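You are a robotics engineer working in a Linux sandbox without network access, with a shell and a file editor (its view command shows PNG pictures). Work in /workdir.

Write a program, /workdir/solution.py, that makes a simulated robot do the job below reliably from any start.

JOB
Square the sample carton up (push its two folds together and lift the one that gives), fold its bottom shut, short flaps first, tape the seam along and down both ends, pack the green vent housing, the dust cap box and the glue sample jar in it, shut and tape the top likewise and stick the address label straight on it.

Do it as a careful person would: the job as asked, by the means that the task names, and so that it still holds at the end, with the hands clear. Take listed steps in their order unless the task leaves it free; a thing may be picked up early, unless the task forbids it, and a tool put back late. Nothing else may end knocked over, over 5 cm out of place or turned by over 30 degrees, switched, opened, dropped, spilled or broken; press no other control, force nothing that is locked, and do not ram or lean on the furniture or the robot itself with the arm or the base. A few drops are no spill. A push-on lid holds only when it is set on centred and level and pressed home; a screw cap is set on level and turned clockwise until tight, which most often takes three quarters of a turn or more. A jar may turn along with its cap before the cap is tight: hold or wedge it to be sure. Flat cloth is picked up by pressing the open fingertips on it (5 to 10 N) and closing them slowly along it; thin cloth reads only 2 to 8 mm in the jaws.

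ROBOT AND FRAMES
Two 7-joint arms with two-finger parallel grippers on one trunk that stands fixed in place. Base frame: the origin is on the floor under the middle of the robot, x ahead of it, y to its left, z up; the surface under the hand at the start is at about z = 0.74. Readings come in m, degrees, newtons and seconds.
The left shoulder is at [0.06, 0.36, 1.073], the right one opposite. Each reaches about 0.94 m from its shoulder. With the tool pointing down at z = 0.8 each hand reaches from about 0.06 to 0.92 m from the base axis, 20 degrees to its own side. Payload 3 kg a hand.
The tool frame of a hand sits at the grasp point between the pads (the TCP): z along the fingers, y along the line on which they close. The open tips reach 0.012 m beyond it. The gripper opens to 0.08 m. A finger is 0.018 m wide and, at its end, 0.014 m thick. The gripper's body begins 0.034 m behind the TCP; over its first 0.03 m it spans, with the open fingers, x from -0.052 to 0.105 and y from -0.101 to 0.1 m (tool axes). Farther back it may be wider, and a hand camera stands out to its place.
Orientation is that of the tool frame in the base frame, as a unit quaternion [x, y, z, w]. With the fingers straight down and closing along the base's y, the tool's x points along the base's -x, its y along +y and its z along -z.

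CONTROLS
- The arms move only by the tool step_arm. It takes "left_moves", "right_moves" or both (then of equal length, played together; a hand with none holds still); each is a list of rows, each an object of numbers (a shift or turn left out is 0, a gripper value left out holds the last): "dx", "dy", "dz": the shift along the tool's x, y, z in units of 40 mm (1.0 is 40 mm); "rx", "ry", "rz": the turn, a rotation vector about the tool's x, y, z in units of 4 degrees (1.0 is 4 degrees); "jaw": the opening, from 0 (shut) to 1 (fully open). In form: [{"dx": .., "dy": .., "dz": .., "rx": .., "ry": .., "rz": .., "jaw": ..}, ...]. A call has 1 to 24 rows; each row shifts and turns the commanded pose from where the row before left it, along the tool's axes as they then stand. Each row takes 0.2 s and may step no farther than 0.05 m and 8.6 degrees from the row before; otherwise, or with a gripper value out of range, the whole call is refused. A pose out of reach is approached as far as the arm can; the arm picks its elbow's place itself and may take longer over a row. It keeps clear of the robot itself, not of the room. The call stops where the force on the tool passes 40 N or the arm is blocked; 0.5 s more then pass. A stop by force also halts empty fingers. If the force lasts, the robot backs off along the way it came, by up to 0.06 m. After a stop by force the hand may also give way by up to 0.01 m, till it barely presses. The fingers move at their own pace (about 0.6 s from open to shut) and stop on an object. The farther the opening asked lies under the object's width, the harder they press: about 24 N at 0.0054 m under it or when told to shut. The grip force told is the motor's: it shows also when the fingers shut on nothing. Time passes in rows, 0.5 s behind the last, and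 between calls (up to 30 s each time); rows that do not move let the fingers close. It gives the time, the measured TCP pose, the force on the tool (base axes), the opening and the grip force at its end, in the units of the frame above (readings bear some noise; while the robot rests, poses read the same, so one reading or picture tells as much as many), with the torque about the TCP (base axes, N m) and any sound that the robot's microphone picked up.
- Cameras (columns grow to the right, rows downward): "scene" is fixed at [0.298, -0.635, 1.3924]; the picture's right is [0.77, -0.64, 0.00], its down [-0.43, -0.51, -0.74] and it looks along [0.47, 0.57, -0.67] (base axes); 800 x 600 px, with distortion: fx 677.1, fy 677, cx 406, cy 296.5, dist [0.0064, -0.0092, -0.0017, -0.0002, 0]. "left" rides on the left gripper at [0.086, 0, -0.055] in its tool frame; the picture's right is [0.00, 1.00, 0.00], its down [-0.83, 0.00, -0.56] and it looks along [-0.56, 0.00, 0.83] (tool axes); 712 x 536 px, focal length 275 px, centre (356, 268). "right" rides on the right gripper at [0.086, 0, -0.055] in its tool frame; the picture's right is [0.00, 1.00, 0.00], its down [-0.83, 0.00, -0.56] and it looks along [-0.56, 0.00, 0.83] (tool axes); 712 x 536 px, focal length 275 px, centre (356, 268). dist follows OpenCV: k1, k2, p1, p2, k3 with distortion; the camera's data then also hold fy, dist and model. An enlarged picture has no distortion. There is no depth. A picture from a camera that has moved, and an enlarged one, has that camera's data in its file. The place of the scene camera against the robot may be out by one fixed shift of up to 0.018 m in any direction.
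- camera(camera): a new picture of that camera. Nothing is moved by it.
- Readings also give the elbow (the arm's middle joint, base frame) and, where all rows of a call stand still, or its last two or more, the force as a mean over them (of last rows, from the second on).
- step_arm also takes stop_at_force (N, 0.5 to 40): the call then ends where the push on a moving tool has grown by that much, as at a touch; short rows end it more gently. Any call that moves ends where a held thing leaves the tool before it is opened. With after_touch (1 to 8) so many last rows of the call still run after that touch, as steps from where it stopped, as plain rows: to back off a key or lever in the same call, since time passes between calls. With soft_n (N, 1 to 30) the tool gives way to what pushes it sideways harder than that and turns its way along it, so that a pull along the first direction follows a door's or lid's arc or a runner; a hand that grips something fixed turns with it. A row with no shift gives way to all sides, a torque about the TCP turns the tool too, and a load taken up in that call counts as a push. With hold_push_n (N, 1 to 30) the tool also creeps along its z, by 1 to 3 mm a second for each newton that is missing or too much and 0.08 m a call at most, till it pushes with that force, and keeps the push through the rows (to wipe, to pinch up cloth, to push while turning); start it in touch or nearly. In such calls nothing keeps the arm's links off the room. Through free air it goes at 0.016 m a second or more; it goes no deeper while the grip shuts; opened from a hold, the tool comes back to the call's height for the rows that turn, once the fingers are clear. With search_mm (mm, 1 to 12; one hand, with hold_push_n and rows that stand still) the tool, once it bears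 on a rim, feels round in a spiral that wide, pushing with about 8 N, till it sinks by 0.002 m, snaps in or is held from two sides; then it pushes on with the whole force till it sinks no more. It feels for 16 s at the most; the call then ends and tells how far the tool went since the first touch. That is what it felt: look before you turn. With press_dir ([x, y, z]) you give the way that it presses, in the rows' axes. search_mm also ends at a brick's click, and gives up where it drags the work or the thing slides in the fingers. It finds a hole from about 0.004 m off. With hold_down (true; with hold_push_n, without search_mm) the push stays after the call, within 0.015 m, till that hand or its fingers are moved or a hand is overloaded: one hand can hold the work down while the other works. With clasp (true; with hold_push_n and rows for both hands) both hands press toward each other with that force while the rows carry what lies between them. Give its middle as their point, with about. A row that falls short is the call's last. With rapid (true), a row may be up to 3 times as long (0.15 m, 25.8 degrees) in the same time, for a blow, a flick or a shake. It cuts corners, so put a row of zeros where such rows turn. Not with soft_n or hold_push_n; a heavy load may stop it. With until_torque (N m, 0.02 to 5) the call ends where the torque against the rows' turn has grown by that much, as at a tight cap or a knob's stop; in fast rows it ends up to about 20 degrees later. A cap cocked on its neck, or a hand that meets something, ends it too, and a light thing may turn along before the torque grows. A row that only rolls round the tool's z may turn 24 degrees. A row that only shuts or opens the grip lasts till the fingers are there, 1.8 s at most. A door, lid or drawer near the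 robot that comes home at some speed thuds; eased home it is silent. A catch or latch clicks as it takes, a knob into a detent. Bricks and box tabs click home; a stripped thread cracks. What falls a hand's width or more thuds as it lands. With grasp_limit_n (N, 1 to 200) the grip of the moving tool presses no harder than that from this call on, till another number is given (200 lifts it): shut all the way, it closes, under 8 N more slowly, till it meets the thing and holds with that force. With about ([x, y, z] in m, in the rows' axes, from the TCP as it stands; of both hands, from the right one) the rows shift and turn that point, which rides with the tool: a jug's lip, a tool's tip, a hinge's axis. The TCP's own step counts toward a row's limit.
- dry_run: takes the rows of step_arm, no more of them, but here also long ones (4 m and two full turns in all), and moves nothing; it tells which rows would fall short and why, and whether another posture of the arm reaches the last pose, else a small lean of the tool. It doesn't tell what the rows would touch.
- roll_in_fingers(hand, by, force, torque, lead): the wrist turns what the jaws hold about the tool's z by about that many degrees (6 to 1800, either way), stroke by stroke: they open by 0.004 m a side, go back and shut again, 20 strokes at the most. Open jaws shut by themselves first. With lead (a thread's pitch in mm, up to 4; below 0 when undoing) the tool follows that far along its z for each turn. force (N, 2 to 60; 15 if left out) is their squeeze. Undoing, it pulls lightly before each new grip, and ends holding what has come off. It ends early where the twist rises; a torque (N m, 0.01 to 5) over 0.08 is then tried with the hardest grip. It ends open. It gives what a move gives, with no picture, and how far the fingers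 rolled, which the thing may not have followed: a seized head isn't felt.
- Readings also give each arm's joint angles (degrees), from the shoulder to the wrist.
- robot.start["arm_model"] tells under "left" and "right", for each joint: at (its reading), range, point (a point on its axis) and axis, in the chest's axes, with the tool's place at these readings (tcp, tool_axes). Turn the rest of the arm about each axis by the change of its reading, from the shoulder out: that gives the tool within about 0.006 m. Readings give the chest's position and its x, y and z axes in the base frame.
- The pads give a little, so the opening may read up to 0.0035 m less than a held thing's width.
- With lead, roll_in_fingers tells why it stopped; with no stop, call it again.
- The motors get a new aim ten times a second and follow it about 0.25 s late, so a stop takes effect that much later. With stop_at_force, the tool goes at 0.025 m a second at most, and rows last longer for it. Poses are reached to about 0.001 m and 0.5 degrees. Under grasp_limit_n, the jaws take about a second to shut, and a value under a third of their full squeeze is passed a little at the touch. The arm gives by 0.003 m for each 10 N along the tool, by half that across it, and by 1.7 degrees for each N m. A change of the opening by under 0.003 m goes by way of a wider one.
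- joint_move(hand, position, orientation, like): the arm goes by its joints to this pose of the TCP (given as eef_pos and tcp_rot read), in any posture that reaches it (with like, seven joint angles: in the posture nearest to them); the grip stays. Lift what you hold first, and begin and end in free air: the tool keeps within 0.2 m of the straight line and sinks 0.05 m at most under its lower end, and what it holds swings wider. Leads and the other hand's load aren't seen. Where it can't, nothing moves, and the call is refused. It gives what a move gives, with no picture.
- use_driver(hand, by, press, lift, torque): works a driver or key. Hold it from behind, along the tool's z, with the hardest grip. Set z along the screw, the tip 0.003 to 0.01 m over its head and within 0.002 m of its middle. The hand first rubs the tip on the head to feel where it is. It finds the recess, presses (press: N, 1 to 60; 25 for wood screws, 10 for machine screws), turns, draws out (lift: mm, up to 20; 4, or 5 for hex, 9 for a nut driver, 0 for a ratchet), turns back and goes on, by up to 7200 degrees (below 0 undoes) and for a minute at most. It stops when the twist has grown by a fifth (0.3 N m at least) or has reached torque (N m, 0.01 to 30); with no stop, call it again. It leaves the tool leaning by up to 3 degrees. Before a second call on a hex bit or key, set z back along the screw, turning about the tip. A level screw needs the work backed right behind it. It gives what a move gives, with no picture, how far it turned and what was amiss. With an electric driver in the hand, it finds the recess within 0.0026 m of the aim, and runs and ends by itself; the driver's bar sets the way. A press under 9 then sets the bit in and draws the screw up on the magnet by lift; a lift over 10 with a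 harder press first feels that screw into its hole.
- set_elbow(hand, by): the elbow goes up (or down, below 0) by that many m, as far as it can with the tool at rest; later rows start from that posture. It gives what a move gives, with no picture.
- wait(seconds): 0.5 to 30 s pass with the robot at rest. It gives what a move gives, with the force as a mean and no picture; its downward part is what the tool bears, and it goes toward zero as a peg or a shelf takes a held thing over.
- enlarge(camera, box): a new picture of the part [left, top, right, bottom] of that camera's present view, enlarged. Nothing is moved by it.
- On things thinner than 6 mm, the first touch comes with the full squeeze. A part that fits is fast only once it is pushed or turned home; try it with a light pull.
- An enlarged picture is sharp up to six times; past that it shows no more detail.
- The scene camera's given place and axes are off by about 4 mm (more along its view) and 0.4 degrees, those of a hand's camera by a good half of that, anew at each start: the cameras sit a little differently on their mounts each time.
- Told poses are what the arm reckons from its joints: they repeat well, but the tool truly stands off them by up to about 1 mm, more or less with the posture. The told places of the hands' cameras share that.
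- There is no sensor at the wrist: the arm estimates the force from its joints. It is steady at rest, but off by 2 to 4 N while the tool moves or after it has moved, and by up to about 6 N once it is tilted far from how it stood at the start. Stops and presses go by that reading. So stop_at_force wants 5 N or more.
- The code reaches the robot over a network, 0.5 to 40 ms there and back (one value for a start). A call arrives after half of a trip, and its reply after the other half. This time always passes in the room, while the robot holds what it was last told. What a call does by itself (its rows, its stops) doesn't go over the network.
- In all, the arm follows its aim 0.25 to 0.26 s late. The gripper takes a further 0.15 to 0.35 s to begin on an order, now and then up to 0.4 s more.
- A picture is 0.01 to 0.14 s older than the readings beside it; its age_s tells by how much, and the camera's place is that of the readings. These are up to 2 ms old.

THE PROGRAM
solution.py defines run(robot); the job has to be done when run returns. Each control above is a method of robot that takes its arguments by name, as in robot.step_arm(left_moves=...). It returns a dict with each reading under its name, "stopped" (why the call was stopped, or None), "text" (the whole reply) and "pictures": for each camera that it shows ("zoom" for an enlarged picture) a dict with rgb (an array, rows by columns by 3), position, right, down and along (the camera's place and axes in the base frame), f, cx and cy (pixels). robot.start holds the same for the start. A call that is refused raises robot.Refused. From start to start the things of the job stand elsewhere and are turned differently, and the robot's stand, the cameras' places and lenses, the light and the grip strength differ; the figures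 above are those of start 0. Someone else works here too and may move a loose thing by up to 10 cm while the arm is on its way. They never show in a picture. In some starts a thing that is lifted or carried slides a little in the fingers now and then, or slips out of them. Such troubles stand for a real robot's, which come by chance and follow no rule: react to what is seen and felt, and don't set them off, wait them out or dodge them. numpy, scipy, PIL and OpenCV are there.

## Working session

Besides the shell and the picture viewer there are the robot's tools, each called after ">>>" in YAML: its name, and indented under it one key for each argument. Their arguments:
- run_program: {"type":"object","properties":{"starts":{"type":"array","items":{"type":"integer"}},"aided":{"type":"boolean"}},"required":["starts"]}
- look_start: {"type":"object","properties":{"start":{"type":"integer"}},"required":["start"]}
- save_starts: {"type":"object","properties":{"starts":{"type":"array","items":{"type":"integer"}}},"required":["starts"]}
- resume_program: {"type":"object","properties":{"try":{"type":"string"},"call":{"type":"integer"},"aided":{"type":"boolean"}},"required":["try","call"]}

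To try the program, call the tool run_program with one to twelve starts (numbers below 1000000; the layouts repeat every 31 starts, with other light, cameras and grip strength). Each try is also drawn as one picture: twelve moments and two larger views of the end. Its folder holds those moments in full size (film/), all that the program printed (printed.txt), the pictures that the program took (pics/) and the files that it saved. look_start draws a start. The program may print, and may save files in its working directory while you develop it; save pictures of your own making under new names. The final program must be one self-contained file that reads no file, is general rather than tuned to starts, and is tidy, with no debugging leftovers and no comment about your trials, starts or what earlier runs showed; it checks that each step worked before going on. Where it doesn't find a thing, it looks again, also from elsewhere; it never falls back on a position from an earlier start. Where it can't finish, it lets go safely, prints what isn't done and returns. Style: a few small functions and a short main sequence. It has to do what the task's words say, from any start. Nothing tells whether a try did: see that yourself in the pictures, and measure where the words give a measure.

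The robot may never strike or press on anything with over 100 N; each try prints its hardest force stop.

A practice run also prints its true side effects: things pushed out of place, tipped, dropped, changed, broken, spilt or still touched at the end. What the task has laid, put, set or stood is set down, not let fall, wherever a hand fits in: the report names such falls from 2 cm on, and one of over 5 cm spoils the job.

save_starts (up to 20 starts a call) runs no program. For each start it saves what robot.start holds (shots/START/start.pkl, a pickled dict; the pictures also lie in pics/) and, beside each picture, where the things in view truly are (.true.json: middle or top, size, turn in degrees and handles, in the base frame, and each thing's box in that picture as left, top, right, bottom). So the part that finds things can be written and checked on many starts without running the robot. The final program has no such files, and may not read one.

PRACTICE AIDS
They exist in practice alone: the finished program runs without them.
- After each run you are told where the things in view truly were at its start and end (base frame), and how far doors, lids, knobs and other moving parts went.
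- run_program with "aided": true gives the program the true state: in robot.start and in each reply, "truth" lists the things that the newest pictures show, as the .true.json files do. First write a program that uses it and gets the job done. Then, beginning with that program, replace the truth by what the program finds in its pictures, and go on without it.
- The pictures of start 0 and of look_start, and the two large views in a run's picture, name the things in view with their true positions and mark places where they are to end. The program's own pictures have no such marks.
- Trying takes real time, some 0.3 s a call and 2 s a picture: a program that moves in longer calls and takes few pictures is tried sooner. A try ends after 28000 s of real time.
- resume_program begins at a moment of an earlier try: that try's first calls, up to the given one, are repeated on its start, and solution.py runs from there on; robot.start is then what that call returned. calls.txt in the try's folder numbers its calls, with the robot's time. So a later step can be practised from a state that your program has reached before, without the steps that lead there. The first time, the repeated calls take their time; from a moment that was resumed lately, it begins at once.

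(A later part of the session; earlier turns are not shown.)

```bash
cd /workdir && cat src/a_base.py
```

```text
"""Sets the sample carton up, packs it, tapes it and labels it.

Poses are 4x4 matrices in the base frame; lengths are in metres and angles in degrees.
A thing's pose lies on the table under its middle.
"""
from contextlib import suppress
from itertools import product

import cv2
import numpy as np
from scipy import ndimage
from scipy.spatial.transform import Rotation


# Geometry

def sin(angle):
    return np.sin(np.radians(angle))


def cos(angle):
    return np.cos(np.radians(angle))


def wrap(angle, period=360):
    return (angle + period / 2) % period - period / 2


def at(x=0.0, y=0.0, z=0.0):
    pose = np.eye(4)
    pose[:3, 3] = x, y, z
    return pose


def turn(vector):
    pose = np.eye(4)
    pose[:3, :3] = cv2.Rodrigues(np.radians(vector))[0]
    return pose


def rx(angle):
    return turn([angle, 0, 0])


def ry(angle):
    return turn([0, angle, 0])


def rz(angle):
    return turn([0, 0, angle])


def relative(origin, pose):
    return np.linalg.inv(origin) @ pose


def transform(pose, points):
    return np.asarray(points) @ pose[:3, :3].T + pose[:3, 3]


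def bearing(vector):
    return np.degrees(np.arctan2(vector[1], vector[0]))


def heading(pose):
    """The turn of a pose about the vertical, whatever its tilt."""
    return bearing([pose[0, 0] + pose[1, 1], pose[1, 0] - pose[0, 1]])


def difference(start, end):
    """The shift and the rotation vector from one pose to another, in the axes of the first."""
    step = relative(start, end)
    return step[:3, 3], Rotation.from_matrix(step[:3, :3]).as_rotvec(degrees=True)


def near(one, other, distance, angle):
    shift, spin = difference(one, other)
    return np.linalg.norm(shift) <= distance and np.linalg.norm(spin) <= angle


def blend(start, end, part):
    shift, spin = difference(start, end)
    return start @ at(*shift * part) @ turn(spin * part)


def sweep(first, last, step=5):
    return np.linspace(first, last, int(np.ceil(abs(last - first) / step)) + 1)


def lattice(low, high, step=0.012):
    return np.array(list(product(*(sweep(a, b, step) for a, b in zip(low, high)))))


def clearance(points, boxes):
    """The least distance from the points to boxes given as (pose, size); below zero inside one."""
    least = 1.0
    for pose, size in boxes:
        beyond = abs(transform(np.linalg.inv(pose), points)) - np.multiply(size, (0.5, 0.5, 1))
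        least = min(least, (np.linalg.norm(np.maximum(beyond, 0), axis=1) + np.minimum(beyond.max(1), 0)).min())
    return least


# The robot, the bench and the things of the job

TABLE = 0.74
DOWN = ry(180)
TIP = 0.012
OPEN = 0.08
GENTLE_GRIP, FULL_GRIP = 24, 200
CAMERA = (0.086, 0.0, -0.055)
ABOVE_ALL = TABLE + 0.30
AT_EASE = [-15, -8, -6, 130, -1, 58, -66]

HALF_LENGTH, HALF_WIDTH, FLAP = 0.12, 0.08, 0.08
RIM_INVERTED, RIM_UPRIGHT = 0.178, 0.099
LONG_CREASE, LID = 0.004, 0.006
UPRIGHT, FLARED, AJAR, SHUT = 0, -51, 54, 90
TAPE, FAR_TAIL, NEAR_TAIL = 0.048, 0.045, 0.042
WORK = at(0.645, -0.16, TABLE) @ rz(70)

HOUSING, BOX, JAR = "vent housing", "dust cap box", "glue jar"
FLAT, CARTON, GUN, LABEL, NEIGHBOUR = "flat carton", "carton", "tape gun", "label", "next workplace"
GOODS = {HOUSING: (0.11, 0.054, 0.03), BOX: (0.09, 0.05, 0.036), JAR: (0.047, 0.047, 0.045)}
GRIP_HEIGHT = {HOUSING: 0.026, BOX: 0.033, JAR: 0.036}
GUN_LEAN = 11
GUN_GRIP = at(-0.076, -0.025, 0.031) @ ry(-GUN_LEAN) @ DOWN
FEEDER_HEIGHT = 0.075


class Failed(Exception):
    """A step did not have the result that it should have."""


class OutOfReach(Failed):
    """An arm did not get to a pose."""


def require(condition, complaint):
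    if not condition:
        raise Failed(complaint)


# Moving

class Hand:
    """One arm; side is 1 for the left and -1 for the right."""

    def __init__(self, arms, name, side):
        self.arms, self.name, self.side = arms, name, side
        self.shoulder = np.array([0.06, 0.36 * side, 1.073])
        self.aim, self.camera, self.gain = self.pose(), CAMERA, 1.0

    def read(self, what):
        return self.arms.reply[f"{self.name}_{what}"]

    def pose(self):
        return at(*self.read("eef_pos")) @ turn(Rotation.from_quat(self.read("tcp_rot")).as_rotvec(degrees=True))

    def lag(self):
        """How far something holds the hand off its aim."""
        return self.pose()[:3, 3] - self.aim[:3, 3]

    def winding(self, pose):
        """How far the wrist is turned from the middle of its range at this pose."""
        return wrap(heading(pose @ DOWN) - bearing(pose[:3, 3] - self.shoulder) + 45 * self.side)

    def wrist(self, pose):
        """Where the forearm ends when the hand is at this pose."""
        return transform(pose @ rz(bearing(transform(np.linalg.inv(pose), self.shoulder))), (0.088, 0, -0.207))

    def reach_to_spare(self, pose):
        return 0.712 - np.linalg.norm(self.wrist(pose) - self.shoulder)

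    def within_reach(self, pose):
        """The pose, drawn toward the shoulder if the arm would be stretched there."""
        while self.reach_to_spare(pose) < 0.01:
            pose = at(*(self.shoulder - pose[:3, 3])[:2] / 150) @ pose
        return pose

    def route(self, goal, height):
        """Up, across and down, with the wrist turning the way that its range allows."""
        start, end = (at(z=max(0, height - pose[2, 3])) @ pose for pose in (self.aim, goal))
        first, last = self.winding(start), self.winding(end)
        middle = blend(start, end, 0.5)
        if abs(last - first) > 120:
            middle = at(*middle[:3, 3]) @ rz(heading(start @ DOWN) + (last - first) / 2) @ DOWN
        return [*map(self.within_reach, (start, middle, end)), goal]

    def move(self, *poses, **options):
        return self.arms.play({self: poses}, **options)

    def travel(self, goal, height=ABOVE_ALL, **options):
        self.move(*self.route(goal, height), **options)
        self.settle()

    def lower_to(self, pose):
        """Comes straight down to a pose; tells whether it got there without a touch."""
        above = at(z=(self.aim - pose)[2, 3] * 0.8) @ pose
        return not self.move(above, pose, step=0.005, hold=1, stop_at_force=10) or near(self.aim, pose, 0.004, 3)

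    def settle(self):
        """In free air: counts the next move from where the hand really is."""
        self.aim = self.pose()

    def open(self, width=OPEN):
        self.move(self.aim, jaw=width)
        return self.read("opening")

    def grip(self, force=FULL_GRIP):
        self.move(self.aim, jaw=0, hold=3, grasp_limit_n=force)
        return self.read("opening")

    def holds(self):
        return self.read("gripper_force") > 8 and 0.012 < self.read("opening") < 0.06

    def rise(self):
        for _ in range(12):
            with suppress(OutOfReach):
                return self.move(self.route(self.aim, ABOVE_ALL)[0], step=0.025)

    def park(self):
        """Takes the hand out of the way and the arm back into an easy posture."""
        place = at(0.52, 0.54 * self.side - 0.02, 1.06) @ rz(-45 * self.side) @ DOWN
        try:
            self.travel(place)
        except OutOfReach:
            self.rise()
        if not near(self.aim, place, 0.02, 10) or abs(np.subtract(self.read("joint angles"), AT_EASE)).max() > 12:
            self.arms.reply = self.arms.robot.joint_move(hand=self.name, position=place[:3, 3].tolist(), like=AT_EASE,
                                                         orientation=Rotation.from_matrix(place[:3, :3]).as_quat().tolist())
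            self.settle()

    def rows(self, poses, jaw):
        rows = []
        for pose in poses:
            shift, spin = difference(self.aim, pose)
            row = dict(zip(("dx", "dy", "dz", "rx", "ry", "rz"), np.r_[shift / 0.04, spin / 4].round(6).tolist()))
            rows.append(row if jaw is None else {**row, "jaw": min(1.0, float(jaw) / OPEN)})
            self.aim = pose
        return rows

    def look(self):
        return View(self.arms.robot.camera(camera=self.name)["pictures"][self.name], self)


class Arms:
    """Both arms, with the robot's latest reply and the sounds that it has heard."""

    def __init__(self, robot):
        self.robot, self.reply, self.heard = robot, robot.start, ""
        self.hands = self.left, self.right = Hand(self, "left", 1), Hand(self, "right", -1)

    def other(self, hand):
        return self.right if hand is self.left else self.left

    def play(self, paths, jaw=None, step=0.045, hold=0, **options):
        """Takes the hands through their poses together; tells whether a touch ended the move."""
        current, track = [hand.aim for hand in paths], []
        for goals in zip(*paths.values()):
            gaps = [difference(a, b) for a, b in zip(current, goals)]
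            count = int(max(max(np.linalg.norm(s) / step, np.linalg.norm(r) / 8) for s, r in gaps) + 0.999)
            track += [[blend(a, b, (i + 1) / count) for a, b in zip(current, goals)] for i in range(count)]
            current = goals
        track += [current] * max(hold, not track)
        for i in range(0, len(track), 24):
            moves = {f"{hand.name}_moves": hand.rows(poses, jaw) for hand, poses in zip(paths, zip(*track[i:i + 24]))}
            self.reply = self.robot.step_arm(**moves, **options)
            text, stopped = self.reply["text"], self.reply["stopped"]
            self.heard += "".join(line for line in text.splitlines() if line.startswith("heard"))
            if stopped or "out of reach" in text:
                for hand in paths:
                    hand.settle()
                if not stopped:
                    raise OutOfReach("a pose is out of reach")
                require("as was asked" in stopped, stopped)
                return True
        return False

    def both(self, pose_of, *stations, **options):
        """Moves both hands through pose_of(side, *station) for each station."""
        return self.play({hand: [pose_of(hand.side, *s) for s in stations] for hand in self.hands}, **options)

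    def travel(self, pose_of, station, height=ABOVE_ALL, **options):
        """Takes both hands to a station; they keep apart while they turn."""
        left, right = (hand.route(pose_of(hand.side, *station), height) for hand in self.hands)

        def apart(route, other):
            gaps = [a[:2, 3] - b[:2, 3] for a, b in zip(route[:3], other)]
            wide = [at(*gap * max(0, 0.155 / np.linalg.norm(gap) - 0.5)) @ pose for gap, pose in zip(gaps, route)]
            return route[:1] + wide + route[2:]

        self.play({self.left: apart(left, right), self.right: apart(right, left)}, **options)
        for hand in self.hands:
            hand.settle()

    def wait(self, seconds):
        self.reply = self.robot.wait(seconds=seconds)


def abreast(side, tilt, edge=0.009):
    """Both fingertips side by side along x, one of their edges at the origin; the hand leans toward side * y."""
    return rx(-side * tilt) @ rz(-side * 90) @ DOWN @ at(edge, 0, -TIP)


def viewpoint(target, towards, distance, slant=20):
    """The hand pose whose camera sees the target from a distance, slant degrees off the vertical."""
    return at(*target) @ rz(towards) @ ry(-slant) @ at(z=distance) @ ry(20) @ DOWN @ at(*np.negative(CAMERA))
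```

```bash
cd /workdir && cat src/c_job.py | head -420
```

```text
# Handling the goods

HAND_OUTLINE = np.vstack([
    lattice((-0.009, 0.04, TIP), (0.009, 0.054, TIP)), lattice((-0.009, -0.054, TIP), (0.009, -0.04, TIP)),
    lattice((-0.01, 0.064, -0.025), (0.01, 0.064, -0.025)), lattice((-0.01, -0.064, -0.025), (0.01, -0.064, -0.025)),
    lattice((-0.021, -0.102, -0.06), (0.021, 0.102, -0.034), 0.026),
    lattice((-0.052, -0.015, -0.078), (-0.052, 0.015, -0.042), 0.018),
    lattice((0.072, -0.017, -0.043), (0.107, 0.017, -0.043), 0.018), lattice((-0.04, -0.04, -0.15), (0.04, 0.04, -0.11), 0.04)])
PACK_TILT = 30
ANY_TILT = (0, -12, -24, 15, 30)
PACKED = {HOUSING: (-0.01, 0.03, 0.04, 24), BOX: (-0.009, -0.006, 0.037, 2), JAR: (-0.049, 0.002, 0.041, 5)}
OPEN_CARTON = [(WORK, (0.28, 0.25, 0.15))]
STANDING = {(HOUSING, ON_SIDE): (0.03, 0.05), (BOX, ON_END): (0.036, 0.09), (GUN, ON_SIDE): (0.048, 0.108)}
BENCH_FRONT, BENCH_BACK = 0.545, (at(1.17, 0, TABLE), (0.4, 2.0, 0.3))


def obstacles(bench, without=()):
    boxes = [(bench[name], size) for name, size in GOODS.items() if name in bench and name not in without]
    return boxes + OPEN_CARTON * (CARTON in bench) + [
        (bench[LABEL] @ at(0.026), (0.118, 0.12, FEEDER_HEIGHT)), (bench[LABEL], (0.114, 0.076, FEEDER_HEIGHT)),
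        (bench[GUN], (0.108, 0.108, 0.055)), (bench[GUN] @ at(-0.036, -0.03), (0.31, 0.045, 0.048)),
        (bench[NEIGHBOUR] @ at(y=0.295), (0.6, 0.4, 0.04))]


def grasp(name, spin, tilt):
    return rz(spin) @ at(z=GRIP_HEIGHT[name]) @ ry(tilt) @ DOWN


def margin(hand, pose, boxes):
    """The lesser of the room and the reach that the open hand has to spare at a pose."""
    spare = min(hand.reach_to_spare(pose), (150 - abs(hand.winding(pose))) / 1000, 0.02)
    return spare if spare < 0 else min(spare, clearance(transform(pose, HAND_OUTLINE), boxes))


def best_grasp(hands, bench, name, tilts):
    """The margin, the hand and the pose (relative to the good) of the best grasp."""
    boxes, options = obstacles(bench, [name]), []
    for hand, spin, tilt in product(hands, range(0, 360, 15 if is_round(bench, name) else 90 if name == JAR else 180), tilts):
        hold = grasp(name, spin, tilt)
        room = margin(hand, bench[name] @ hold, boxes)
        effort = abs(tilt) / 4000 + abs(hand.winding(bench[name] @ hold)) / 50000 - 0.012 * hand.side
        options.append((min(room, 10 * room - 0.045) - effort, room, hand, hold))
    return max(options, key=lambda option: option[0])[1:]


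def footprint(pose, name):
    length, width, _ = GOODS[name]
    return transform(pose, lattice((-length / 2, -width / 2, 0), (length / 2, width / 2, 0), 0.028))


def support(bench, outline):
    """How far a good is from tipping over an edge of the wooden top."""
    return min(outline[:, 0].min() - BENCH_FRONT, bench[NEIGHBOUR][1, 3] - 0.018 - outline[:, 1].mean())


def room_at(bench, name, pose):
    outline = footprint(pose, name)
    return min(clearance(outline, obstacles(bench, [name])), 3 * support(bench, outline))


def free_spot(arms, bench, name, hand, hold, border):
    """A place with room round it, left of the border if the hand reaches so far, from which the good can be packed."""
    earlier = [other for other in list(GOODS)[:list(GOODS).index(name)] if other in bench]
    boxes, boxes_later, options = obstacles(bench, [name]), obstacles(bench, [name, *earlier]) + OPEN_CARTON, []
    keep_free = [transform(bench[other] @ best_grasp([arms.left], bench, other, [PACK_TILT])[2], HAND_OUTLINE) for other in earlier]
    for x, y, spin in product(sweep(0.58, 0.82, 0.024), sweep(0.0, min(0.384, bench[NEIGHBOUR][1, 3] - 0.028), 0.024), range(0, 360, 30)):
        spot = at(x, y, TABLE) @ rz(spin)
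        outline = footprint(spot, name)
        room = min(clearance(outline, boxes) * 0.7, 2 * support(bench, outline), margin(hand, spot @ hold, boxes))
        if room > 0:
            packing = min([max(margin(arms.left, spot @ grasp(name, way, PACK_TILT), boxes_later) for way in (0, 180))]
                          + [clearance(points, [(spot, GOODS[name])]) for points in keep_free])
            room = min(room, max(packing, 0.004), np.interp(outline[:, 1].min() - border, [-0.2, 0, 0.008], [0, 0.002, 0.016]))
        effort = np.linalg.norm(spot[:2, 3] - (0.6, 0.3)) / 100 + abs(hand.winding(spot @ hold)) / 1e5
        options.append((min(room, 10 * room - 0.04) - effort, spot))
    return max(options, key=lambda option: option[0])[1]


def approach(bench, name, hand, hold, rises=(0.085, 0.03)):
    """Comes down over a thing, looking at each rise; tells whether it has stayed where it was."""
    places = [bench[name]]
    for rise, height in zip(rises, (ABOVE_ALL, TABLE)):
        hand.travel(hand.within_reach(at(z=rise) @ bench[name] @ hold), height, jaw=OPEN)
        here = hand.aim
        places.append(find(bench, name, hand))
        if not (near(*places[-2:], 0.012, 6) and near(here, hand.aim, 0.001, 1)):
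            return False
    bench[name] = places[1]
    return True


def poke(hands, ways, boxes):
    """Takes shut fingertips over the start of the way that they can follow best; gives the hand and its poses."""
    def ease(hand, pose):
        room = min(margin(hand, pose, boxes), clearance([hand.wrist(pose)], boxes) / 2 - 0.045)
        return min(room, 3 * room) - pose[2, 2] / 20 - abs(hand.winding(pose)) / 20000

    turns = [rz(spin) @ ry(tilt) @ DOWN @ at(z=-TIP) for tilt, spin in product((0, 12, -12, 25, -25), range(0, 360, 15))]
    options = [(hand, [at(*point) @ tips for point in way], rank) for hand, tips, (rank, way) in product(hands, turns, enumerate(ways))]
    hand, poses, _ = max(options, key=lambda option: min(ease(option[0], pose) for pose in option[1]) - 0.015 * option[2])
    hand.arms.other(hand).park()
    hand.travel(hand.within_reach(at(z=0.05) @ poses[0]), jaw=0, hold=3)
    return hand, poses


def slide(hands, ways, boxes, once_pressed=lambda: None):
    """Presses the shut fingertips on a thing's top and draws it along the table."""
    hand, poses = poke(hands, ways, boxes)
    hand.move(at(z=-0.006) @ poses[0], step=0.003, stop_at_force=6)
    pressed = at(z=(hand.pose() - poses[0])[2, 3] - 0.0035)
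    once_pressed()
    hand.move(*(pressed @ pose for pose in poses), at(z=0.01) @ pressed @ poses[-1], step=0.007)
    hand.move(hand.within_reach(at(z=0.07) @ hand.aim), jaw=OPEN, hold=2)


def slide_free(arms, bench, name):
    """Draws a hemmed-in good into the open."""
    shift = max((at(0.05 * cos(way), 0.05 * sin(way)) for way in range(60, 301, 15)), key=lambda s: room_at(bench, name, s @ bench[name]))
    top = transform(bench[name], (0, 0, GOODS[name][2]))
    slide(arms.hands, [[top, transform(shift, top)]], obstacles(bench, [name]))
    bench[name] = shift @ bench[name]
    arms.right.park()
    find(bench, name, arms.left)


def topple(hands, pose, thickness, height, boxes):
    """Tips a thing that stands on its edge over toward its -y; the fingertips follow its upper edge."""
    arc = [transform(pose @ at(y=0.013 - thickness / 2) @ rx(angle), (0, thickness, height - 0.012)) for angle in sweep(0, 50, 10)]
    hand, poses = poke(hands, [[arc[0] + 0.016 * pose[:3, 1], *arc]], boxes)
    hand.move(*poses, step=0.006)
    hand.rise()


def recover(arms, bench, name):
    """Finds a good that has been lost, and tips it over if it stands on its edge."""
    for _ in range(4):
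        arms.right.park()
        if not find_fallen(bench, name, arms.left):
            return require(CARTON in bench and find_inside(bench, name, arms.left), f"the {name} is not to be seen")
        size = STANDING.get((name, bench[name, LIE]))
        if not size or CARTON in bench and is_inside(bench[name]):
            return
        pose = max((bench[name] @ rz(spin) for spin in (0, 180)), key=lambda p: room_at(bench, name, p @ at(y=-0.05)))
        topple(arms.hands, pose, *size, obstacles(bench, [name]))
    raise Failed(f"the {name} does not tip over")


def pick_up(arms, bench, name, hands, tilts):
    """Takes hold of a good; gives the hand and its pose relative to the good."""
    for _ in range(6):
        room, hand, hold = best_grasp(hands, bench, name, tilts)
        require(room > 0, f"no room to grasp the {name}")
        arms.other(hand).park()
        if approach(bench, name, hand, hold) and hand.lower_to(bench[name] @ hold):
            if 0.03 < hand.grip(GENTLE_GRIP) < 0.056:
                return hand, hold
            hand.open()
    raise Failed(f"could not grasp the {name}")


def require_held(hand, name):
    require(hand.holds(), f"the {name} is not in the fingers")


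def set_aside(arms, bench, name, border):
    for _ in range(3):
        if best_grasp(arms.hands, bench, name, ANY_TILT)[0] < 0.004:
            slide_free(arms, bench, name)
    hand, hold = pick_up(arms, bench, name, arms.hands, ANY_TILT)
    spot = free_spot(arms, bench, name, hand, hold, border)
    hand.travel(at(z=0.025) @ spot @ hold, TABLE + GRIP_HEIGHT[name] + 0.095, step=0.025)
    require_held(hand, name)
    hand.move(spot @ hold, step=0.004, stop_at_force=8)
    hand.open()
    hand.move(at(z=0.085) @ hand.aim)
    bench[name] = spot
    find(bench, name, hand)


def clear_work_area(arms, bench):
    """Moves the goods that lie where the carton and the hands will be."""
    for _ in range(9):
        border = max(0.06, squaring_place(bench)[1, 3] + 0.27)
        in_the_way = [name for name in GOODS if footprint(bench[name], name)[:, 1].min() < border - 0.005]
        if not in_the_way:
            return
        name = max(in_the_way, key=lambda n: min(best_grasp(arms.hands, bench, n, (0, -12))[0], 0.01) + bench[n][1, 3] / 100)
        attempt(set_aside, arms, bench, name, border, mend=lambda: recover(arms, bench, name))
    raise Failed("the goods are still in the way")


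def inside(x, y, z, lean=0):
    """A grasp point in the open carton: the tilt lifts the camera over one wall, the lean lets the hand near an end."""
    return WORK @ at(x, y, z) @ rx(lean) @ ry(PACK_TILT) @ DOWN


def make_room(hand):
    """Lowers the shut fingers beside the housing and opens them, which slides it toward the carton's end."""
    hand.move(inside(-0.018, -0.011, 0.085), jaw=0, hold=3)
    require(not hand.move(inside(-0.018, -0.011, 0.027), step=0.005, stop_at_force=6), "there is no room beside the housing")
    for width in sweep(0.016, OPEN, 0.016):
        require(hand.open(width) > width - 0.004, "the housing does not slide")


def set_down_inside(hand, bench, name):
    x, y, z, lean = PACKED[name]
    hand.move(inside(x, y, z + 0.04, lean), step=0.02)
    require_held(hand, name)
    hand.move(inside(x, y, z, lean), step=0.004, stop_at_force=8)
    hand.open(0.066)
    bench[name] = WORK @ at(x, y, hand.aim[2, 3] - TABLE - GRIP_HEIGHT[name] + 0.002)
    hand.move(inside(x, y, 0.085, lean), step=0.015)


def carry_in(arms, bench, name):
    for other in [name, *GOODS, name]:
        if other in bench and best_grasp([arms.left], bench, name, [PACK_TILT])[0] < 0.004:
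            attempt(set_aside, arms, bench, other, 0.08, mend=lambda: recover(arms, bench, other))
    hand, _ = pick_up(arms, bench, name, [arms.left], [PACK_TILT])
    hand.travel(inside(0.2, 0, 0.21), TABLE + 0.21, step=0.03)
    hand.move(inside(-0.009, 0, 0.21, 2), inside(-0.009, 0, 0.12, 2), step=0.03)
    set_down_inside(hand, bench, name)


def move_inside(hand, bench, name):
    """Grasps a good where it lies in the carton, the box by its end, and sets it down in its place."""
    x, y, z = relative(WORK, bench[name])[:3, 3]
    half = GOODS[name][0] / 2 - 0.012
    x = np.clip(np.clip(x - half * (name == BOX), -0.05, -0.009), x - half, x + half)
    y, lean = np.clip(y, -0.012, 0.03), np.interp(y, [-0.006, 0.012, 0.03], [3, 8, 24])
    hand.travel(inside(x, y, 0.085 + 0.03 * (name == JAR), lean), TABLE, jaw=0.074, hold=2)
    hand.lower_to(inside(x, y, z + GRIP_HEIGHT[name], lean))
    require(hand.grip(GENTLE_GRIP) > 0.025, f"could not grasp the {name} in the carton")
    hand.move(at(z=0.01) @ hand.aim, step=0.005)
    set_down_inside(hand, bench, name)


def put_in(arms, bench, name):
    hand, fell_in = arms.left, is_inside(bench[name])
    if not fell_in:
        carry_in(arms, bench, name)
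    if fell_in or name == BOX:
        move_inside(hand, bench, name)
    if name == HOUSING:
        make_room(hand)
    hand.move(inside(-0.02, 0, 0.11, 2), inside(-0.02, 0, 0.24), step=0.025)
    require(find_inside(bench, name, hand), f"the {name} is not in the carton")


def pack(arms, bench):
    flare(arms)
    for name in GOODS:
        attempt(put_in, arms, bench, name, mend=lambda: recover(arms, bench, name))
        del bench[name]
    attempt(bring_to_work, arms, bench, RIM_UPRIGHT, FLARED)


# Squaring the carton up; the flat carton's pose lies under its lowest wall, with +y toward that wall's fold

AGAINST_STOP = at(0, 0.007)


def squaring_place(bench):
    """Where the flat carton and the hands at its folds keep clear of the feeder and the gun."""
    area = np.vstack([lattice((-0.13, -0.28, 0), (0.13, 0.12, 0), 0.02), lattice((-0.103, -0.32, 0), (0.103, 0.17, 0), 0.02),
                      lattice((-0.017, -0.42, 0.03), (0.017, -0.34, 0.03), 0.02), lattice((-0.13, 0.12, 0.07), (0.13, 0.19, 0.07), 0.02)])
    boxes = obstacles(bench, GOODS)
    places = [at(x, y, TABLE) for x, y in product((0.645, 0.635, 0.625, 0.615), sweep(-0.25, -0.09, 0.005))]
    return max(places, key=lambda place: min(clearance(transform(place, area), boxes), 0.02)
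               - np.linalg.norm(place[:2, 3] - (0.66, -0.22)) / 20)


def drag_into_place(arms, bench):
    hand, place = arms.right, squaring_place(bench)

    def over(flat, z):
        return flat @ at(0, -0.11, z + TIP) @ DOWN

    for _ in range(7):
        hand.travel(viewpoint(transform(bench[FLAT], (0, -0.08, 0)), 0, 0.33), jaw=OPEN)
        flat = find(bench, FLAT, hand)
        if near(flat, place, 0.01, 2.5):
            return
        hand.travel(over(flat, 0.022), TABLE + 0.15)
        hand.move(over(flat, 0.007), step=0.004, hold=1)
        hand.move(*(over(blend(flat, place, part), 0.007) for part in sweep(0, 1, 0.06)), step=0.01, hold=1)
        bench[FLAT] = place
    raise Failed("the flat carton does not slide into place")


def at_fold(side, flat, angle, push, lift=0.0):
    """The fingertips' edges on the folds' creases when the end walls stand at an angle.

    The left hand is the stop; push is how far the right hand aims into its fold.
    """
    if side > 0:
        tilt = np.interp(angle, [20, 65], [10, 34])
        z = 0.018 * sin(tilt) + np.interp(angle, [4, 10, 30], [-0.0005, 0.0012, 0.003])
        return flat @ at(0, HALF_LENGTH + 0.003 * sin(angle), z + lift) @ abreast(1, tilt)
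    y, z = push - HALF_LENGTH - 2 * HALF_WIDTH * cos(angle), 0.003 + 2 * HALF_WIDTH * sin(angle)
    return flat @ at(0, y, z + lift) @ abreast(-1, np.interp(angle, [10, 60], [20, 0]))


def break_open(arms, flat):
    """Pushes the two folds together and lifts the one that gives."""
    def arc(first, last, push=0.018):
        return [(flat, a, np.interp(a, [8, 25, 50, 90], [push, 0.011, 0.007, 0.005]))
                for a in sweep(first, last, 2 if last < 30 else 4)]

    arms.travel(at_fold, (flat, 2, -0.022, 0.02), TABLE + 0.15, jaw=0.05)
    arms.both(at_fold, *((flat, 2, -0.022, lift) for lift in (0.004, 0.003, 0.002, 0.001, 0)), step=0.004)
    for push in (0.018, 0.022, 0.026):
        arms.both(at_fold, (flat, 2, -0.022), (flat, 2, 0.008), (flat, 4, push), step=0.004, hold=2)
        arms.both(at_fold, *arc(6, 28, push), hold=1)
        if arms.left.lag()[1] - arms.right.lag()[1] < 0.015:
            arms.both(at_fold, *arc(32, 84), hold=10)
            arms.both(at_fold, *arc(80, 32))
            arms.right.move(at_fold(-1, flat, 24, -0.02), at_fold(-1, flat, 24, -0.02, 0.1), step=0.015)
            return
        arms.both(at_fold, *arc(28, 2, 0.004))
    raise Failed("the folds do not give")


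def overbend(arms, flat):
    """Takes the end walls well past upright, so that they spring back to about square."""
    def corner(angle, inset, rise):
        return flat @ at(0, inset - HALF_LENGTH - 2 * HALF_WIDTH * cos(angle), rise + 2 * HALF_WIDTH * sin(angle))

    def hook(side, angle, push):
        if side > 0:
            return at_fold(side, flat, angle, push)
        tilt = np.interp(angle, [60, 86], [14, 8])
        return corner(angle, push + 0.001 - 0.003 * sin(angle), -0.004) @ rx(tilt) @ DOWN @ at(0, OPEN / 2, -TIP)

    def on_top(angle, rise):
        return corner(angle, 0.078, rise) @ rx(4) @ DOWN @ at(0, -OPEN / 2, -TIP)

    arms.right.travel(hook(-1, 18, -0.014), TABLE + 0.17, jaw=OPEN)
    arms.both(hook, *((a, np.interp(a, [18, 30, 90], [0, 0.006, 0.004])) for a in sweep(18, 86, 4)))
    arms.right.move(on_top(86, 0.001), step=0.003, hold=2)
    require(arms.right.lag()[2] > 0.002, "the walls have not come up")
    arms.left.move(at(0, 0.02, 0.04) @ arms.left.aim, flat @ at(0, 0.16, 0.15) @ abreast(1, 20), flat @ at(0, 0.32, 0.2) @ abreast(1, 20))
    arms.right.move(*(on_top(a, 0.001) for a in sweep(88, 128, 3)))
    arms.wait(8)
    arms.right.move(*(on_top(a, np.interp(a, [68, 100], [0.014, 0.004])) for a in sweep(124, 68, 4)))


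def upend(arms, flat):
    """Clasps the lying tube by its end walls, which squares it, and stands it up with its bottom flaps on top."""
    tube = flat @ at(0, -0.019)

    def clasp(side, z, half, roll=0):
        return tube @ at(z=z) @ ry(roll - 33) @ at(0, side * half) @ abreast(side, 46)

    arms.travel(clasp, (0.17, 0.19), TABLE + 0.22, jaw=0.04)
    arms.both(clasp, (0.081, 0.155), step=0.02)
    arms.both(clasp, (0.081, 0.118), step=0.005, hold=1)
    require(arms.left.lag()[1] - arms.right.lag()[1] > 0.005, "the carton is not between the hands")
    arms.both(clasp, *((0.166, 0.118, roll) for roll in sweep(0, 90)), step=0.02)
    arms.both(clasp, (0.132, 0.118, 90), (0.132, 0.15, 90), step=0.008)
    arms.both(clasp, (0.22, 0.18, 65))
    return tube


def open_up(arms, bench):
    arms.left.park()
    drag_into_place(arms, bench)
    break_open(arms, bench[FLAT] @ AGAINST_STOP)
    overbend(arms, bench[FLAT] @ AGAINST_STOP)


def square_up(arms, bench):
    attempt(open_up, arms, bench)
    bench[CARTON] = upend(arms, bench[FLAT] @ AGAINST_STOP)
    attempt(bring_to_work, arms, bench, RIM_INVERTED)


# Folding; the standing carton's +y runs along the seam toward the left hand, and rim is its short creases' height


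def bring_to_work(arms, bench, rim, flap=UPRIGHT):
    """Carries the open carton to the work place by its two short flaps."""
    def pinch(side, carton, rise):
        return carton @ at(0, side * (HALF_LENGTH + 0.0015), rim + rise) @ rx(-side * 8) @ at(z=0.062) @ DOWN @ rz(90 + 90 * side)

    for _ in range(3):
        start = find_carton(arms, bench, rim, flap)
        arms.travel(pinch, (start, 0.05), jaw=0.06)
        arms.both(pinch, (start, 0), step=0.02)
        arms.both(pinch, (start, 0), jaw=0, grasp_limit_n=FULL_GRIP)
        held = all(hand.read("opening") > 0.001 for hand in arms.hands)
        if held:
            arms.both(pinch, *((blend(start, WORK, part), 0.005) for part in sweep(0, 1, 0.06)), (WORK, 0), hold=2)
            held = all(hand.read("opening") > 0.001 for hand in arms.hands)
        bench[CARTON] = WORK if held else start
        arms.play({hand: [hand.aim] for hand in arms.hands}, jaw=0.04)
        arms.play({hand: [at(z=0.05) @ hand.aim] for hand in arms.hands})
        if held:
            return
    raise Failed("could not carry the carton by its flaps")


def on_flap(side, crease, half, angle, radius, tilt, pad=False):
    """The inner fingertip on a flap that is bent inward by an angle, the hand leaning outward."""
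    y = half - radius * sin(angle) + 0.003 * cos(angle) * (not pad)
    z = radius * cos(angle) + 0.003 * sin(angle) * (not pad)
    finger = OPEN / 2 + np.interp(angle + tilt, [80, 110], [0.014, 0]) * (not pad)
    return crease @ at(0, side * y, z) @ rx(-side * tilt) @ DOWN @ at(0, side * finger, -TIP)


def fold_short_flaps(arms, carton, rim):
    """Bends them far into the carton and holds them there, so that they spring back to level."""
    def outside(side, y, z):
        return carton @ at(0, side * y, rim + z) @ DOWN @ rz(90 + 90 * side)

    def push(side, angle):
        radius, tilt = np.interp(angle, [0, 70, 100], [0.045, 0.038, 0.028]), np.interp(angle, [10, 80, 120], [0, 10, 5])
        return on_flap(side, carton @ at(z=rim), HALF_LENGTH, angle, radius, tilt) @ rz(90 + 90 * side)

    arms.travel(outside, (0.148, 0.112), TABLE + rim + 0.112, jaw=0, hold=2)
```

```bash
cd /workdir && cat src/c_job.py | sed -n '421,900p'
```

```text
    arms.both(outside, (0.148, 0.072), (0.178, 0.057))
    arms.both(outside, (0.178, 0.057), jaw=OPEN)
    arms.both(push, *zip(sweep(0, 158, 6)))
    arms.wait(9)
    arms.both(push, *zip(sweep(150, 60, 10)))
    arms.both(outside, (0.148, 0.112))
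    require(all(short_flap_angle(hand, carton @ at(z=rim)) > 77 for hand in arms.hands), "the short flaps do not stay down")


def fold_long_flaps(arms, carton, rim):
    def push(side, angle, rise=0.0):
        radius, tilt = np.interp(angle, [-72, -50, 0, 90], [0.08, 0.066, 0.05, 0.038]), np.interp(angle, [-48, 0, 60], [33, 10, 22])
        return on_flap(side, carton @ at(z=rim + LONG_CREASE + rise) @ rz(-90), HALF_WIDTH, angle, radius, tilt)

    first = -72 if rim == RIM_UPRIGHT else -24
    arms.travel(push, (first, 0.07), TABLE + rim + 0.12, jaw=OPEN)
    arms.both(push, *zip(sweep(first, 88, 6)), step=0.025)
    arms.wait(5)
    arms.both(push, *zip(sweep(80, 20, 10)), (20, 0.06))


def fold_shut(arms, bench, rim):
    attempt(fold_short_flaps, arms, bench[CARTON], rim)
    fold_long_flaps(arms, bench[CARTON], rim)


def flare(arms):
    """Bends the long top flaps outward to let a hand in."""
    def pull(side, angle, rise=0.0):
        crease = WORK @ at(z=RIM_UPRIGHT + LONG_CREASE + rise) @ rz(-90)
        return on_flap(side, crease, HALF_WIDTH, angle, 0.06, np.interp(angle, [-60, 0], [0, 12]), pad=True)

    arms.travel(pull, (12, 0.05), TABLE + 0.23, jaw=OPEN)
    arms.both(pull, *zip(sweep(12, -88, 6)), step=0.02)
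    arms.wait(7)
    arms.both(pull, *zip(sweep(-80, -20, 10)), (-20, 0.06))


def turn_over(arms, bench):
    """Clasps the carton by its long walls and rolls it end over end onto its taped bottom."""
    carton = find_carton(arms, bench, RIM_INVERTED, SHUT)

    def clasp(side, z, half, tilt, roll=0):
        edge = 0.009 * np.clip((90 - tilt) / 10, -1, 1)
        return carton @ at(0, 0.018, z) @ rz(-90) @ ry(roll) @ at(0, side * half, edge) @ abreast(side, tilt, edge)

    arms.travel(clasp, (0.26, 0.15, 20), jaw=0.06)
    arms.both(clasp, (0.19, 0.12, 70), (0.108, 0.1, 75))
    arms.both(clasp, (0.108, 0.077, 75), step=0.005, hold=1)
    require((arms.left.lag() - arms.right.lag()) @ carton[:3, 0] > 0.004, "the carton is not between the hands")
    arms.both(clasp, *((0.2, 0.077, 90, roll) for roll in sweep(0, 180, 6)), (0.12, 0.077, 118, 180), (0.09, 0.077, 118, 180), step=0.02)
    arms.both(clasp, (0.075, 0.077, 118, 180), step=0.005, hold=1)
    arms.both(clasp, (0.08, 0.1, 118, 180), step=0.008)
    arms.both(clasp, (0.24, 0.11, 110, 180), *((0.24, 0.12, 90, roll) for roll in sweep(180, 0, 45)), (0.26, 0.14, 20))
    bench[CARTON] = carton @ at(0, 0.036)
    arms.right.park()
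    attempt(bring_to_work, arms, bench, RIM_UPRIGHT)


# Taping

GUN_HOME = "place of the tape gun"
GUN_SPOT = at(0.66, -0.56, TABLE) @ rz(-10)
GUN_CORNERS = transform(np.linalg.inv(GUN_GRIP), lattice((-0.19, -0.075, 0), (0.125, 0.054, 0.057), 1))
OVER_SEAM, BY_EDGE = at(0, 0.065), at(0.066, 0.04) @ rz(-90)
CREEP = 0.0004  # how far the gun sinks in the fingers for each degree that it is twisted in them


class Roller:
    """The roller of the gun in the right hand; its places are y (along the seam) and z from the middle of the lid."""

    def __init__(self, hand, lid):
        self.hand, self.lid, self.length = hand, lid, 0.1805

    def pose(self, y, z, lean=0, twist=0, x=0.0):
        """The hand's pose when the gun leans forward and is twisted in the fingers, which give like a spring."""
        grip = self.lid @ at(x, y, z) @ rx(-lean) @ at(-0.002, -0.0325, self.length)
        return grip @ ry(90) @ rz(180) @ ry(-GUN_LEAN) @ rz(twist)

    def go(self, *stations, step=0.006):
        """Moves the roller; tells whether tape was heard coming off the roll."""
        self.hand.arms.heard = ""
        self.hand.move(*(self.pose(*station) for station in stations), step=step, hold=2)
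        require_held(self.hand, GUN)
        return "rip" in self.hand.arms.heard

    def stick(self, *stations):
        """Tries one station after the other until tape is heard to take; gives the last one tried."""
        return next((station for station in stations if self.go(station, step=0.003)), stations[-1])

    def way_in(self):
        """The hand's way, low over the table, from the lying gun to the gun upright beside the carton."""
        upright = self.pose(-0.11, -0.03, x=-0.18)
        way = [blend(at(0.72, -0.52, TABLE) @ GUN_GRIP, upright, part) for part in sweep(0, 1, 0.06)]
        return [at(z=TABLE + 0.05 - transform(pose, GUN_CORNERS)[:, 2].min()) @ pose for pose in way] + [upright]

    def withdraw(self):
        y, z = self.felt()
        if y > 0.1:
            self.hand.move(self.pose(0.165, max(z, -0.02), 25), self.pose(0.16, 0.04, 5), self.pose(0.04, 0.04, x=-0.06), self.pose(0, 0.04, x=-0.18))
        else:
            self.hand.move(at(z=0.04 - z) @ self.hand.aim, self.pose(y, 0.04, x=-0.18), step=0.02)

    def felt(self):
        """Where the roller really is."""
        return relative(self.lid, self.hand.pose() @ relative(self.pose(0, 0), self.lid))[1:3, 3]


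def handy_place(hand, gun):
    """Where the gun has to lie for the hand to reach its grip."""
    return hand.within_reach(at(z=0.01) @ gun @ GUN_GRIP) @ np.linalg.inv(at(z=0.01) @ GUN_GRIP)


def slide_gun(hand, start, end):
    """Shifts the gun along the table by the end of its handle."""
    hold = at(-0.059) @ GUN_GRIP
    if not near(start, end, 0.008, 1):
        hand.move(at(z=0.05) @ start @ hold, start @ hold, jaw=0.055, step=0.02, hold=2)
        hand.grip()
        hand.move(end @ hold, step=0.008, hold=1)
        hand.open(0.055)
        hand.move(at(z=0.1) @ hand.aim)


def turn_gun(hand, gun, upturned):
    """Lifts the gun by its handle's end, so lightly held that it dangles, and lays it down with the roll on top."""
    def laying(spin, slope):
        handle_end = transform(GUN_SPOT @ at(0.16, -0.0265) @ ry(slope), (-0.285, 0, 0.031))
        return at(*handle_end) @ rz(heading(GUN_SPOT)) @ ry(-0.6 * slope) @ rz(spin) @ DOWN

    def lifting(spin):
        return gun @ at(-0.168, 0.0265 if upturned else -0.0265, 0.029) @ rz(spin + 180 * upturned) @ DOWN

    spin = min((0, 180), key=lambda s: max(abs(hand.winding(lifting(s))), abs(hand.winding(laying(s, 0)))))
    hand.travel(at(z=0.05) @ lifting(spin), TABLE + 0.24, jaw=0.06)
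    require(hand.lower_to(lifting(spin)), "the gun's handle is not where it was seen")
    hand.move(hand.aim, jaw=0, hold=12, grasp_limit_n=7)
    try:
        hand.move(at(*0.168 * gun[:2, 0], 0.31) @ hand.aim, step=0.012, hold=3)
    finally:
        hand.grip()
    hand.travel(at(z=0.04) @ laying(spin, 60), TABLE + 0.31, step=0.02)
    require_held(hand, GUN)
    hand.move(*(laying(spin, slope) for slope in sweep(60, 0, 3)), step=0.015, hold=2)
    hand.open(0.06)


def draw_gun_out(arms, tops, shift, lid, boxes):
    """Draws the gun by one of its tops away from the carton, which the other hand holds."""
    ways = [[*np.linspace(top, top + (0, shift[1], 0), 6), top + shift] for top in tops]
    slide([arms.right], ways, boxes, lambda: hold_shut(arms.left, lid @ BY_EDGE))
    arms.left.park()


def fetch_gun(arms, bench, rim):
    """Finds the fallen gun, lays it in the open with its roll on top and picks it up."""
    hand, home, lid = arms.right, bench.get(GUN_HOME, bench[GUN]), find_lid(arms, bench, rim)
    boxes = [(bench[CARTON], (0.17, 0.25, rim + 0.04)), BENCH_BACK]
    arms.left.park()
    for _ in range(8):
        require(find_fallen(bench, GUN, hand), "the tape gun is not to be seen")
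        gun, lie = bench[GUN], bench[GUN, LIE]
        shift = GUN_SPOT[:3, 3] - transform(gun, (-0.04, 0, 0))
        if not lie and (near(gun, home, 0.05, 20) or near(gun, GUN_SPOT, 0.1, 85)):
            return take_gun(hand, bench)
        if lie == ON_SIDE and shift[1] < -0.05 and abs(gun[1, 1]) > 0.5:
            draw_gun_out(arms, transform(gun, [(0, 0, 0.108)]), shift[1] * np.sign(gun[1, 1]) * gun[:3, 1], lid, boxes)
        elif lie == ON_SIDE:
            pose = min((gun, gun @ rz(180)), key=lambda p: np.linalg.norm(transform(p, (0, -0.08, 0)) - (0.74, -0.54, TABLE)))
            topple([hand], pose, *STANDING[GUN, lie], boxes)
        elif np.linalg.norm(shift) > 0.04:
            draw_gun_out(arms, transform(gun, [(-0.015, 0, 0.058), (-0.11, 0.0265 if lie else -0.0265, 0.038)]), shift, lid, boxes)
        else:
            turn_gun(hand, gun, lie == UPTURNED)
    raise Failed("could not lay the tape gun ready")


def take_gun(hand, bench):
    for _ in range(5):
        if not approach(bench, GUN, hand, GUN_GRIP, (0.16, 0.05)):
            continue
        gun = bench[GUN]
        bench.setdefault(GUN_HOME, gun)
        if not near(gun, handy_place(hand, gun), 0.008, 1):
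            bench[GUN] = handy_place(hand, gun)
            slide_gun(hand, gun, bench[GUN])
            continue
        hand.move(at(z=0.035) @ gun @ GUN_GRIP, jaw=0.055, hold=1)
        if hand.lower_to(gun @ GUN_GRIP) and abs(hand.grip() - 0.022) < 0.005:
            hand.move(at(z=0.05) @ hand.aim, step=0.02)
            return
        hand.open(0.055)
    raise Failed("could not grasp the tape gun")


def put_gun_back(arms, bench, roller):
    hand = arms.right
    require_held(hand, GUN)
    gun = handy_place(hand, bench[GUN_HOME])
    if hand.aim[2, 2] > -0.9:
        roller.withdraw()
        require_held(hand, GUN)
        hand.move(*roller.way_in()[::-1])
    hand.move(at(z=0.05) @ gun @ GUN_GRIP)
    require_held(hand, GUN)
    hand.move(at(z=0.012) @ gun @ GUN_GRIP, step=0.02)
    hand.move(at(z=-0.001) @ gun @ GUN_GRIP, step=0.004, hold=2)
    hand.open(0.055)
    hand.move(at(z=0.1) @ hand.aim)
    bench[GUN] = bench.pop(GUN_HOME)
    slide_gun(hand, gun, bench[GUN])


def hold_down(hand, place):
    """Presses both fingertips on the long flaps and makes sure that these lie shut."""
    pose = place @ abreast(1, 30, -0.008)
    hand.move(at(z=0.045) @ pose)
    hand.move(at(z=-0.012) @ pose, step=0.007, hold=2)
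    require(abs(hand.pose()[2, 3] - pose[2, 3]) < 0.006, "the long flaps do not lie shut")


def hold_shut(hand, place):
    hand.travel(place @ at(z=0.085) @ abreast(1, 30, -0.008), place[2, 3] + 0.1, jaw=OPEN)
    hold_down(hand, place)


def straighten_gun(roller):
    """Nudges the gun against the long wall, as it droops in the fingers, and takes it before the far end."""
    hand = roller.hand
    hand.move(*roller.way_in())
    require_held(hand, GUN)
    hand.settle()
    hand.move(roller.pose(-0.1, -0.03, x=-0.15), roller.pose(-0.1, -0.03, x=-0.112), step=0.006, hold=2)
    hand.move(roller.pose(-0.1, -0.03, x=-0.125), roller.pose(-0.16, -FAR_TAIL, x=-0.12), roller.pose(-0.155, -FAR_TAIL), step=0.03)


def tape_far_end(roller):
    """Rolls up the far end wall; the hand keeps twisting to press, and a weak grip takes more twist."""
    lean, twist = -12, np.interp(roller.hand.read("gripper_force"), [17, 20, 25, 30], [12, 8, 4, 1])
    laid = roller.go((-0.144, -FAR_TAIL, lean), (-0.131, -FAR_TAIL, lean), step=0.004)
    y = roller.felt()[0] + 0.005
    if not (roller.go(*((y, -FAR_TAIL, lean, part) for part in sweep(0, twist, 2))) or laid):
        twist = roller.stick(*((y, -FAR_TAIL, lean, twist + more) for more in (3, 6)))[3]
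    for z in (-0.027, -0.008):
        twist = roller.stick(*((y, z, lean, min(20, twist + more)) for more in (2, 5)))[3]
    roller.go(*((y, z, lean, part) for part in sweep(twist, 0, 3)))
    roller.length += CREEP * twist


def tape_top(roller, holder):
    roller.go((-0.14, 0, -12), (-0.135, 0.028, -10), (-0.11, 0.028, -8), (-0.11, 0.007, -8))
    roller.length += roller.felt()[1] - 0.0125
    roller.go((-0.11, 0.009, -8), (-0.06, 0.009, -8))
    require(roller.hand.read("opening") < 0.025, "the roller sticks on the top")
    holder.move(at(z=0.055) @ holder.aim, step=0.01)
    hold_down(holder, roller.lid @ BY_EDGE)
    along = ((y, np.interp(y, [-0.06, 0.04, 0.12], [-8, 0, 32])) for y in sweep(-0.06, 0.118, 0.006))
    roller.go(*((y, 0.009 - lean / 30000, lean) for y, lean in along))


def tape_near_end(roller):
    """Rolls down the near end wall, pushing nearly along the handle, and tips the blade onto the tape."""
    steep = np.interp(roller.hand.read("gripper_force"), [17, 26], [92, 74])
    over_edge = ((0.124 + 0.016 * sin(a), 0.012 * cos(a), np.interp(a, [0, 90], [32, steep])) for a in sweep(0, 90, 10))
    roller.go(*over_edge, (0.14, -0.008, steep))
    roller.hand.settle()
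    roller.go((0.131, -0.008, steep), step=0.003)
    y = roller.felt()[0] - 0.004
    roller.go((y, -0.008, steep))
    for z in (-0.027, -NEAR_TAIL):
        roller.stick((y - 0.001, z, steep), (y - 0.003, z - 0.003, steep))
    for lean in (60, 50, 44, 40, 36, 33, 30):
        roller.go(*((y, -NEAR_TAIL, part, np.interp(part, [45, 70], [-4, 0])) for part in sweep(steep, lean)), step=0.015)
        steep, cut = lean, roller.hand.arms.heard.endswith("snap") and lean < 50
        if cut:
            break
    roller.go((y + 0.005, -NEAR_TAIL, lean), (0.165, -NEAR_TAIL, lean))
    require(cut, "the tape is not cut")


def tape_seam(arms, bench, rim):
    left, right = arms.hands
    roller = Roller(right, find_lid(arms, bench, rim))
    right.park()
    hold_shut(left, roller.lid @ OVER_SEAM)
    try:
        take_gun(right, bench)
        straighten_gun(roller)
        tape_far_end(roller)
        tape_top(roller, left)
        tape_near_end(roller)
    finally:
        attempt(put_gun_back, arms, bench, roller, mend=lambda: fetch_gun(arms, bench, rim))
    left.move(at(z=0.05) @ left.aim, step=0.02)
    check_tape(arms, roller.lid)


def tape(arms, bench, rim):
    attempt(tape_seam, arms, bench, rim)


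# The label; its pose has +x from the free end toward the feeder

def by_tab(label, peeled, pitch, skew):
    """The pinch on the label's free end when that is bent up by pitch and a further length is peeled off."""
    return label @ at(peeled - 0.019) @ ry(pitch) @ at(-0.031 - peeled) @ rz(-skew) @ ry(-90) @ rz(-90) @ DOWN


def pinch_skew(hand, label):
    """The least slant of the pinch that keeps the wrist bent and the hand clear of the carton."""
    bend = heading(label) - bearing(label[:3, 3] - hand.shoulder)
    return np.clip(bend - np.clip(bend, np.interp(label[1, 3], [0.05, 0.15], [13, 20]), np.interp(label[1, 3], [0, 0.05], [15, 45])), -24, 43)


def peel_label(arms, bench):
    hand = arms.left
    for _ in range(3):
        hand.travel(viewpoint(transform(bench[LABEL], (0, 0, FEEDER_HEIGHT)), -30, 0.22, 40), jaw=OPEN)
        label = find(bench, LABEL, hand) @ at(z=FEEDER_HEIGHT)
        skew = pinch_skew(hand, label)
        pinch = at(z=0.001) @ by_tab(label, 0, 35, skew)
        around = at(*label[:3, :3] @ (-0.006, 0, -0.011)) @ pinch
        hand.travel(at(*label[:3, :3] @ (-0.028, 0, 0.006)) @ around, TABLE + 0.24, jaw=0.04)
        hand.move(around, pinch, step=0.005)
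        hand.open(0.008)
        hand.grip()
        hand.move(by_tab(label, 0, 50, skew), by_tab(label, 0.12, 50, skew), step=0.006)
        if not label_on_feeder(hand, label):
            return skew
        hand.open()
    raise Failed("could not peel the label off")


def stick_label(arms, bench):
    carton = find_carton(arms, bench, RIM_UPRIGHT, SHUT)
    label = carton @ at(0.036, 0.024, RIM_UPRIGHT + LID) @ rz(-90)
    left, right = arms.hands

    def dab(x, y, z):
        return label @ at(x, y, z + 0.007) @ rz(-30) @ ry(34) @ rz(-150) @ DOWN @ at(z=-TIP)

    right.park()
    skew = peel_label(arms, bench)
    left.travel(by_tab(label @ at(0.034, 0, 0.09), 0, 45, skew), TABLE + 0.26)
    left.move(by_tab(label @ at(0.034, 0, 0.065), 0, 45, skew), by_tab(label @ at(0.016, 0, 0.038), 0, 45, skew),
              by_tab(label @ at(z=0.002), 0, 57 + skew / 10, skew), step=0.005)
    right.travel(at(0, -0.08, 0.04) @ dab(0.046, -0.014, 0.012), TABLE + 0.2, jaw=0)
    right.move(dab(0.046, -0.014, 0.012), step=0.02)
    right.move(dab(0.046, -0.014, -0.006), step=0.004, hold=3)
    left.open(0.02)
    free = at(*label[:3, :3] @ (-0.006, 0, 0.01)) @ left.aim
    left.move(free, at(*label[:3, :3] @ (-0.045, 0, 0)) @ free, step=0.003)
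    left.move(at(*label[:3, :3] @ (-0.08, 0.1, 0.1)) @ free)
    left.park()
    for x, y in ((0, -0.018), (-0.038, -0.018), (-0.038, 0.018), (0, 0.018), (0.038, 0.018)):
        right.move(at(z=0.018) @ right.aim, dab(x, y, 0.012), dab(x, y, -0.006), step=0.006, hold=3)
    right.move(at(z=0.03) @ right.aim, step=0.01)
    check_label(right, label)


# The job

def let_go(arms):
    """Sets down whatever a hand still holds, opens the fingers and lifts them clear."""
    for hand in arms.hands:
        with suppress(Failed, arms.robot.Refused):
            if hand.holds():
                hand.move(at(z=TABLE + 0.02 - hand.aim[2, 3]) @ hand.aim, step=0.005, stop_at_force=8)
        with suppress(Failed, arms.robot.Refused):
            hand.open(min(OPEN, hand.read("opening") + 0.02))
        with suppress(Failed, arms.robot.Refused):
            hand.rise()
    for hand in arms.hands:
        with suppress(Failed, arms.robot.Refused):
            hand.park()


def attempt(step, arms, *arguments, mend=None):
    """Does a step, and again if it fails; mend, if given, first puts right what the failure has left."""
    for again in range(4):
        try:
            if again and mend:
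                mend()
            return step(arms, *arguments)
        except Failed as trouble:
            print(f"Trouble: {trouble}.")
            let_go(arms)
    raise Failed(f"{step.__name__.replace('_', ' ')} does not work")


STEPS = [("find the things", survey),
         ("clear the work area", clear_work_area),
         ("square the carton up", square_up),
         ("fold the bottom", fold_shut, RIM_INVERTED),
         ("tape the bottom", tape, RIM_INVERTED),
         ("turn the carton over", turn_over),
         ("pack the goods", pack),
         ("fold the top", fold_shut, RIM_UPRIGHT),
         ("tape the top", tape, RIM_UPRIGHT),
         ("stick the label on", stick_label)]


def run(robot):
    arms, bench = Arms(robot), {}
    for done, (_, step, *arguments) in enumerate(STEPS):
        try:
            step(arms, bench, *arguments)
        except (Failed, robot.Refused) as trouble:
            print(f"Stopped: {trouble}. Not done: {', '.join(name for name, *_ in STEPS[done:])}.")
            break
    let_go(arms)
```

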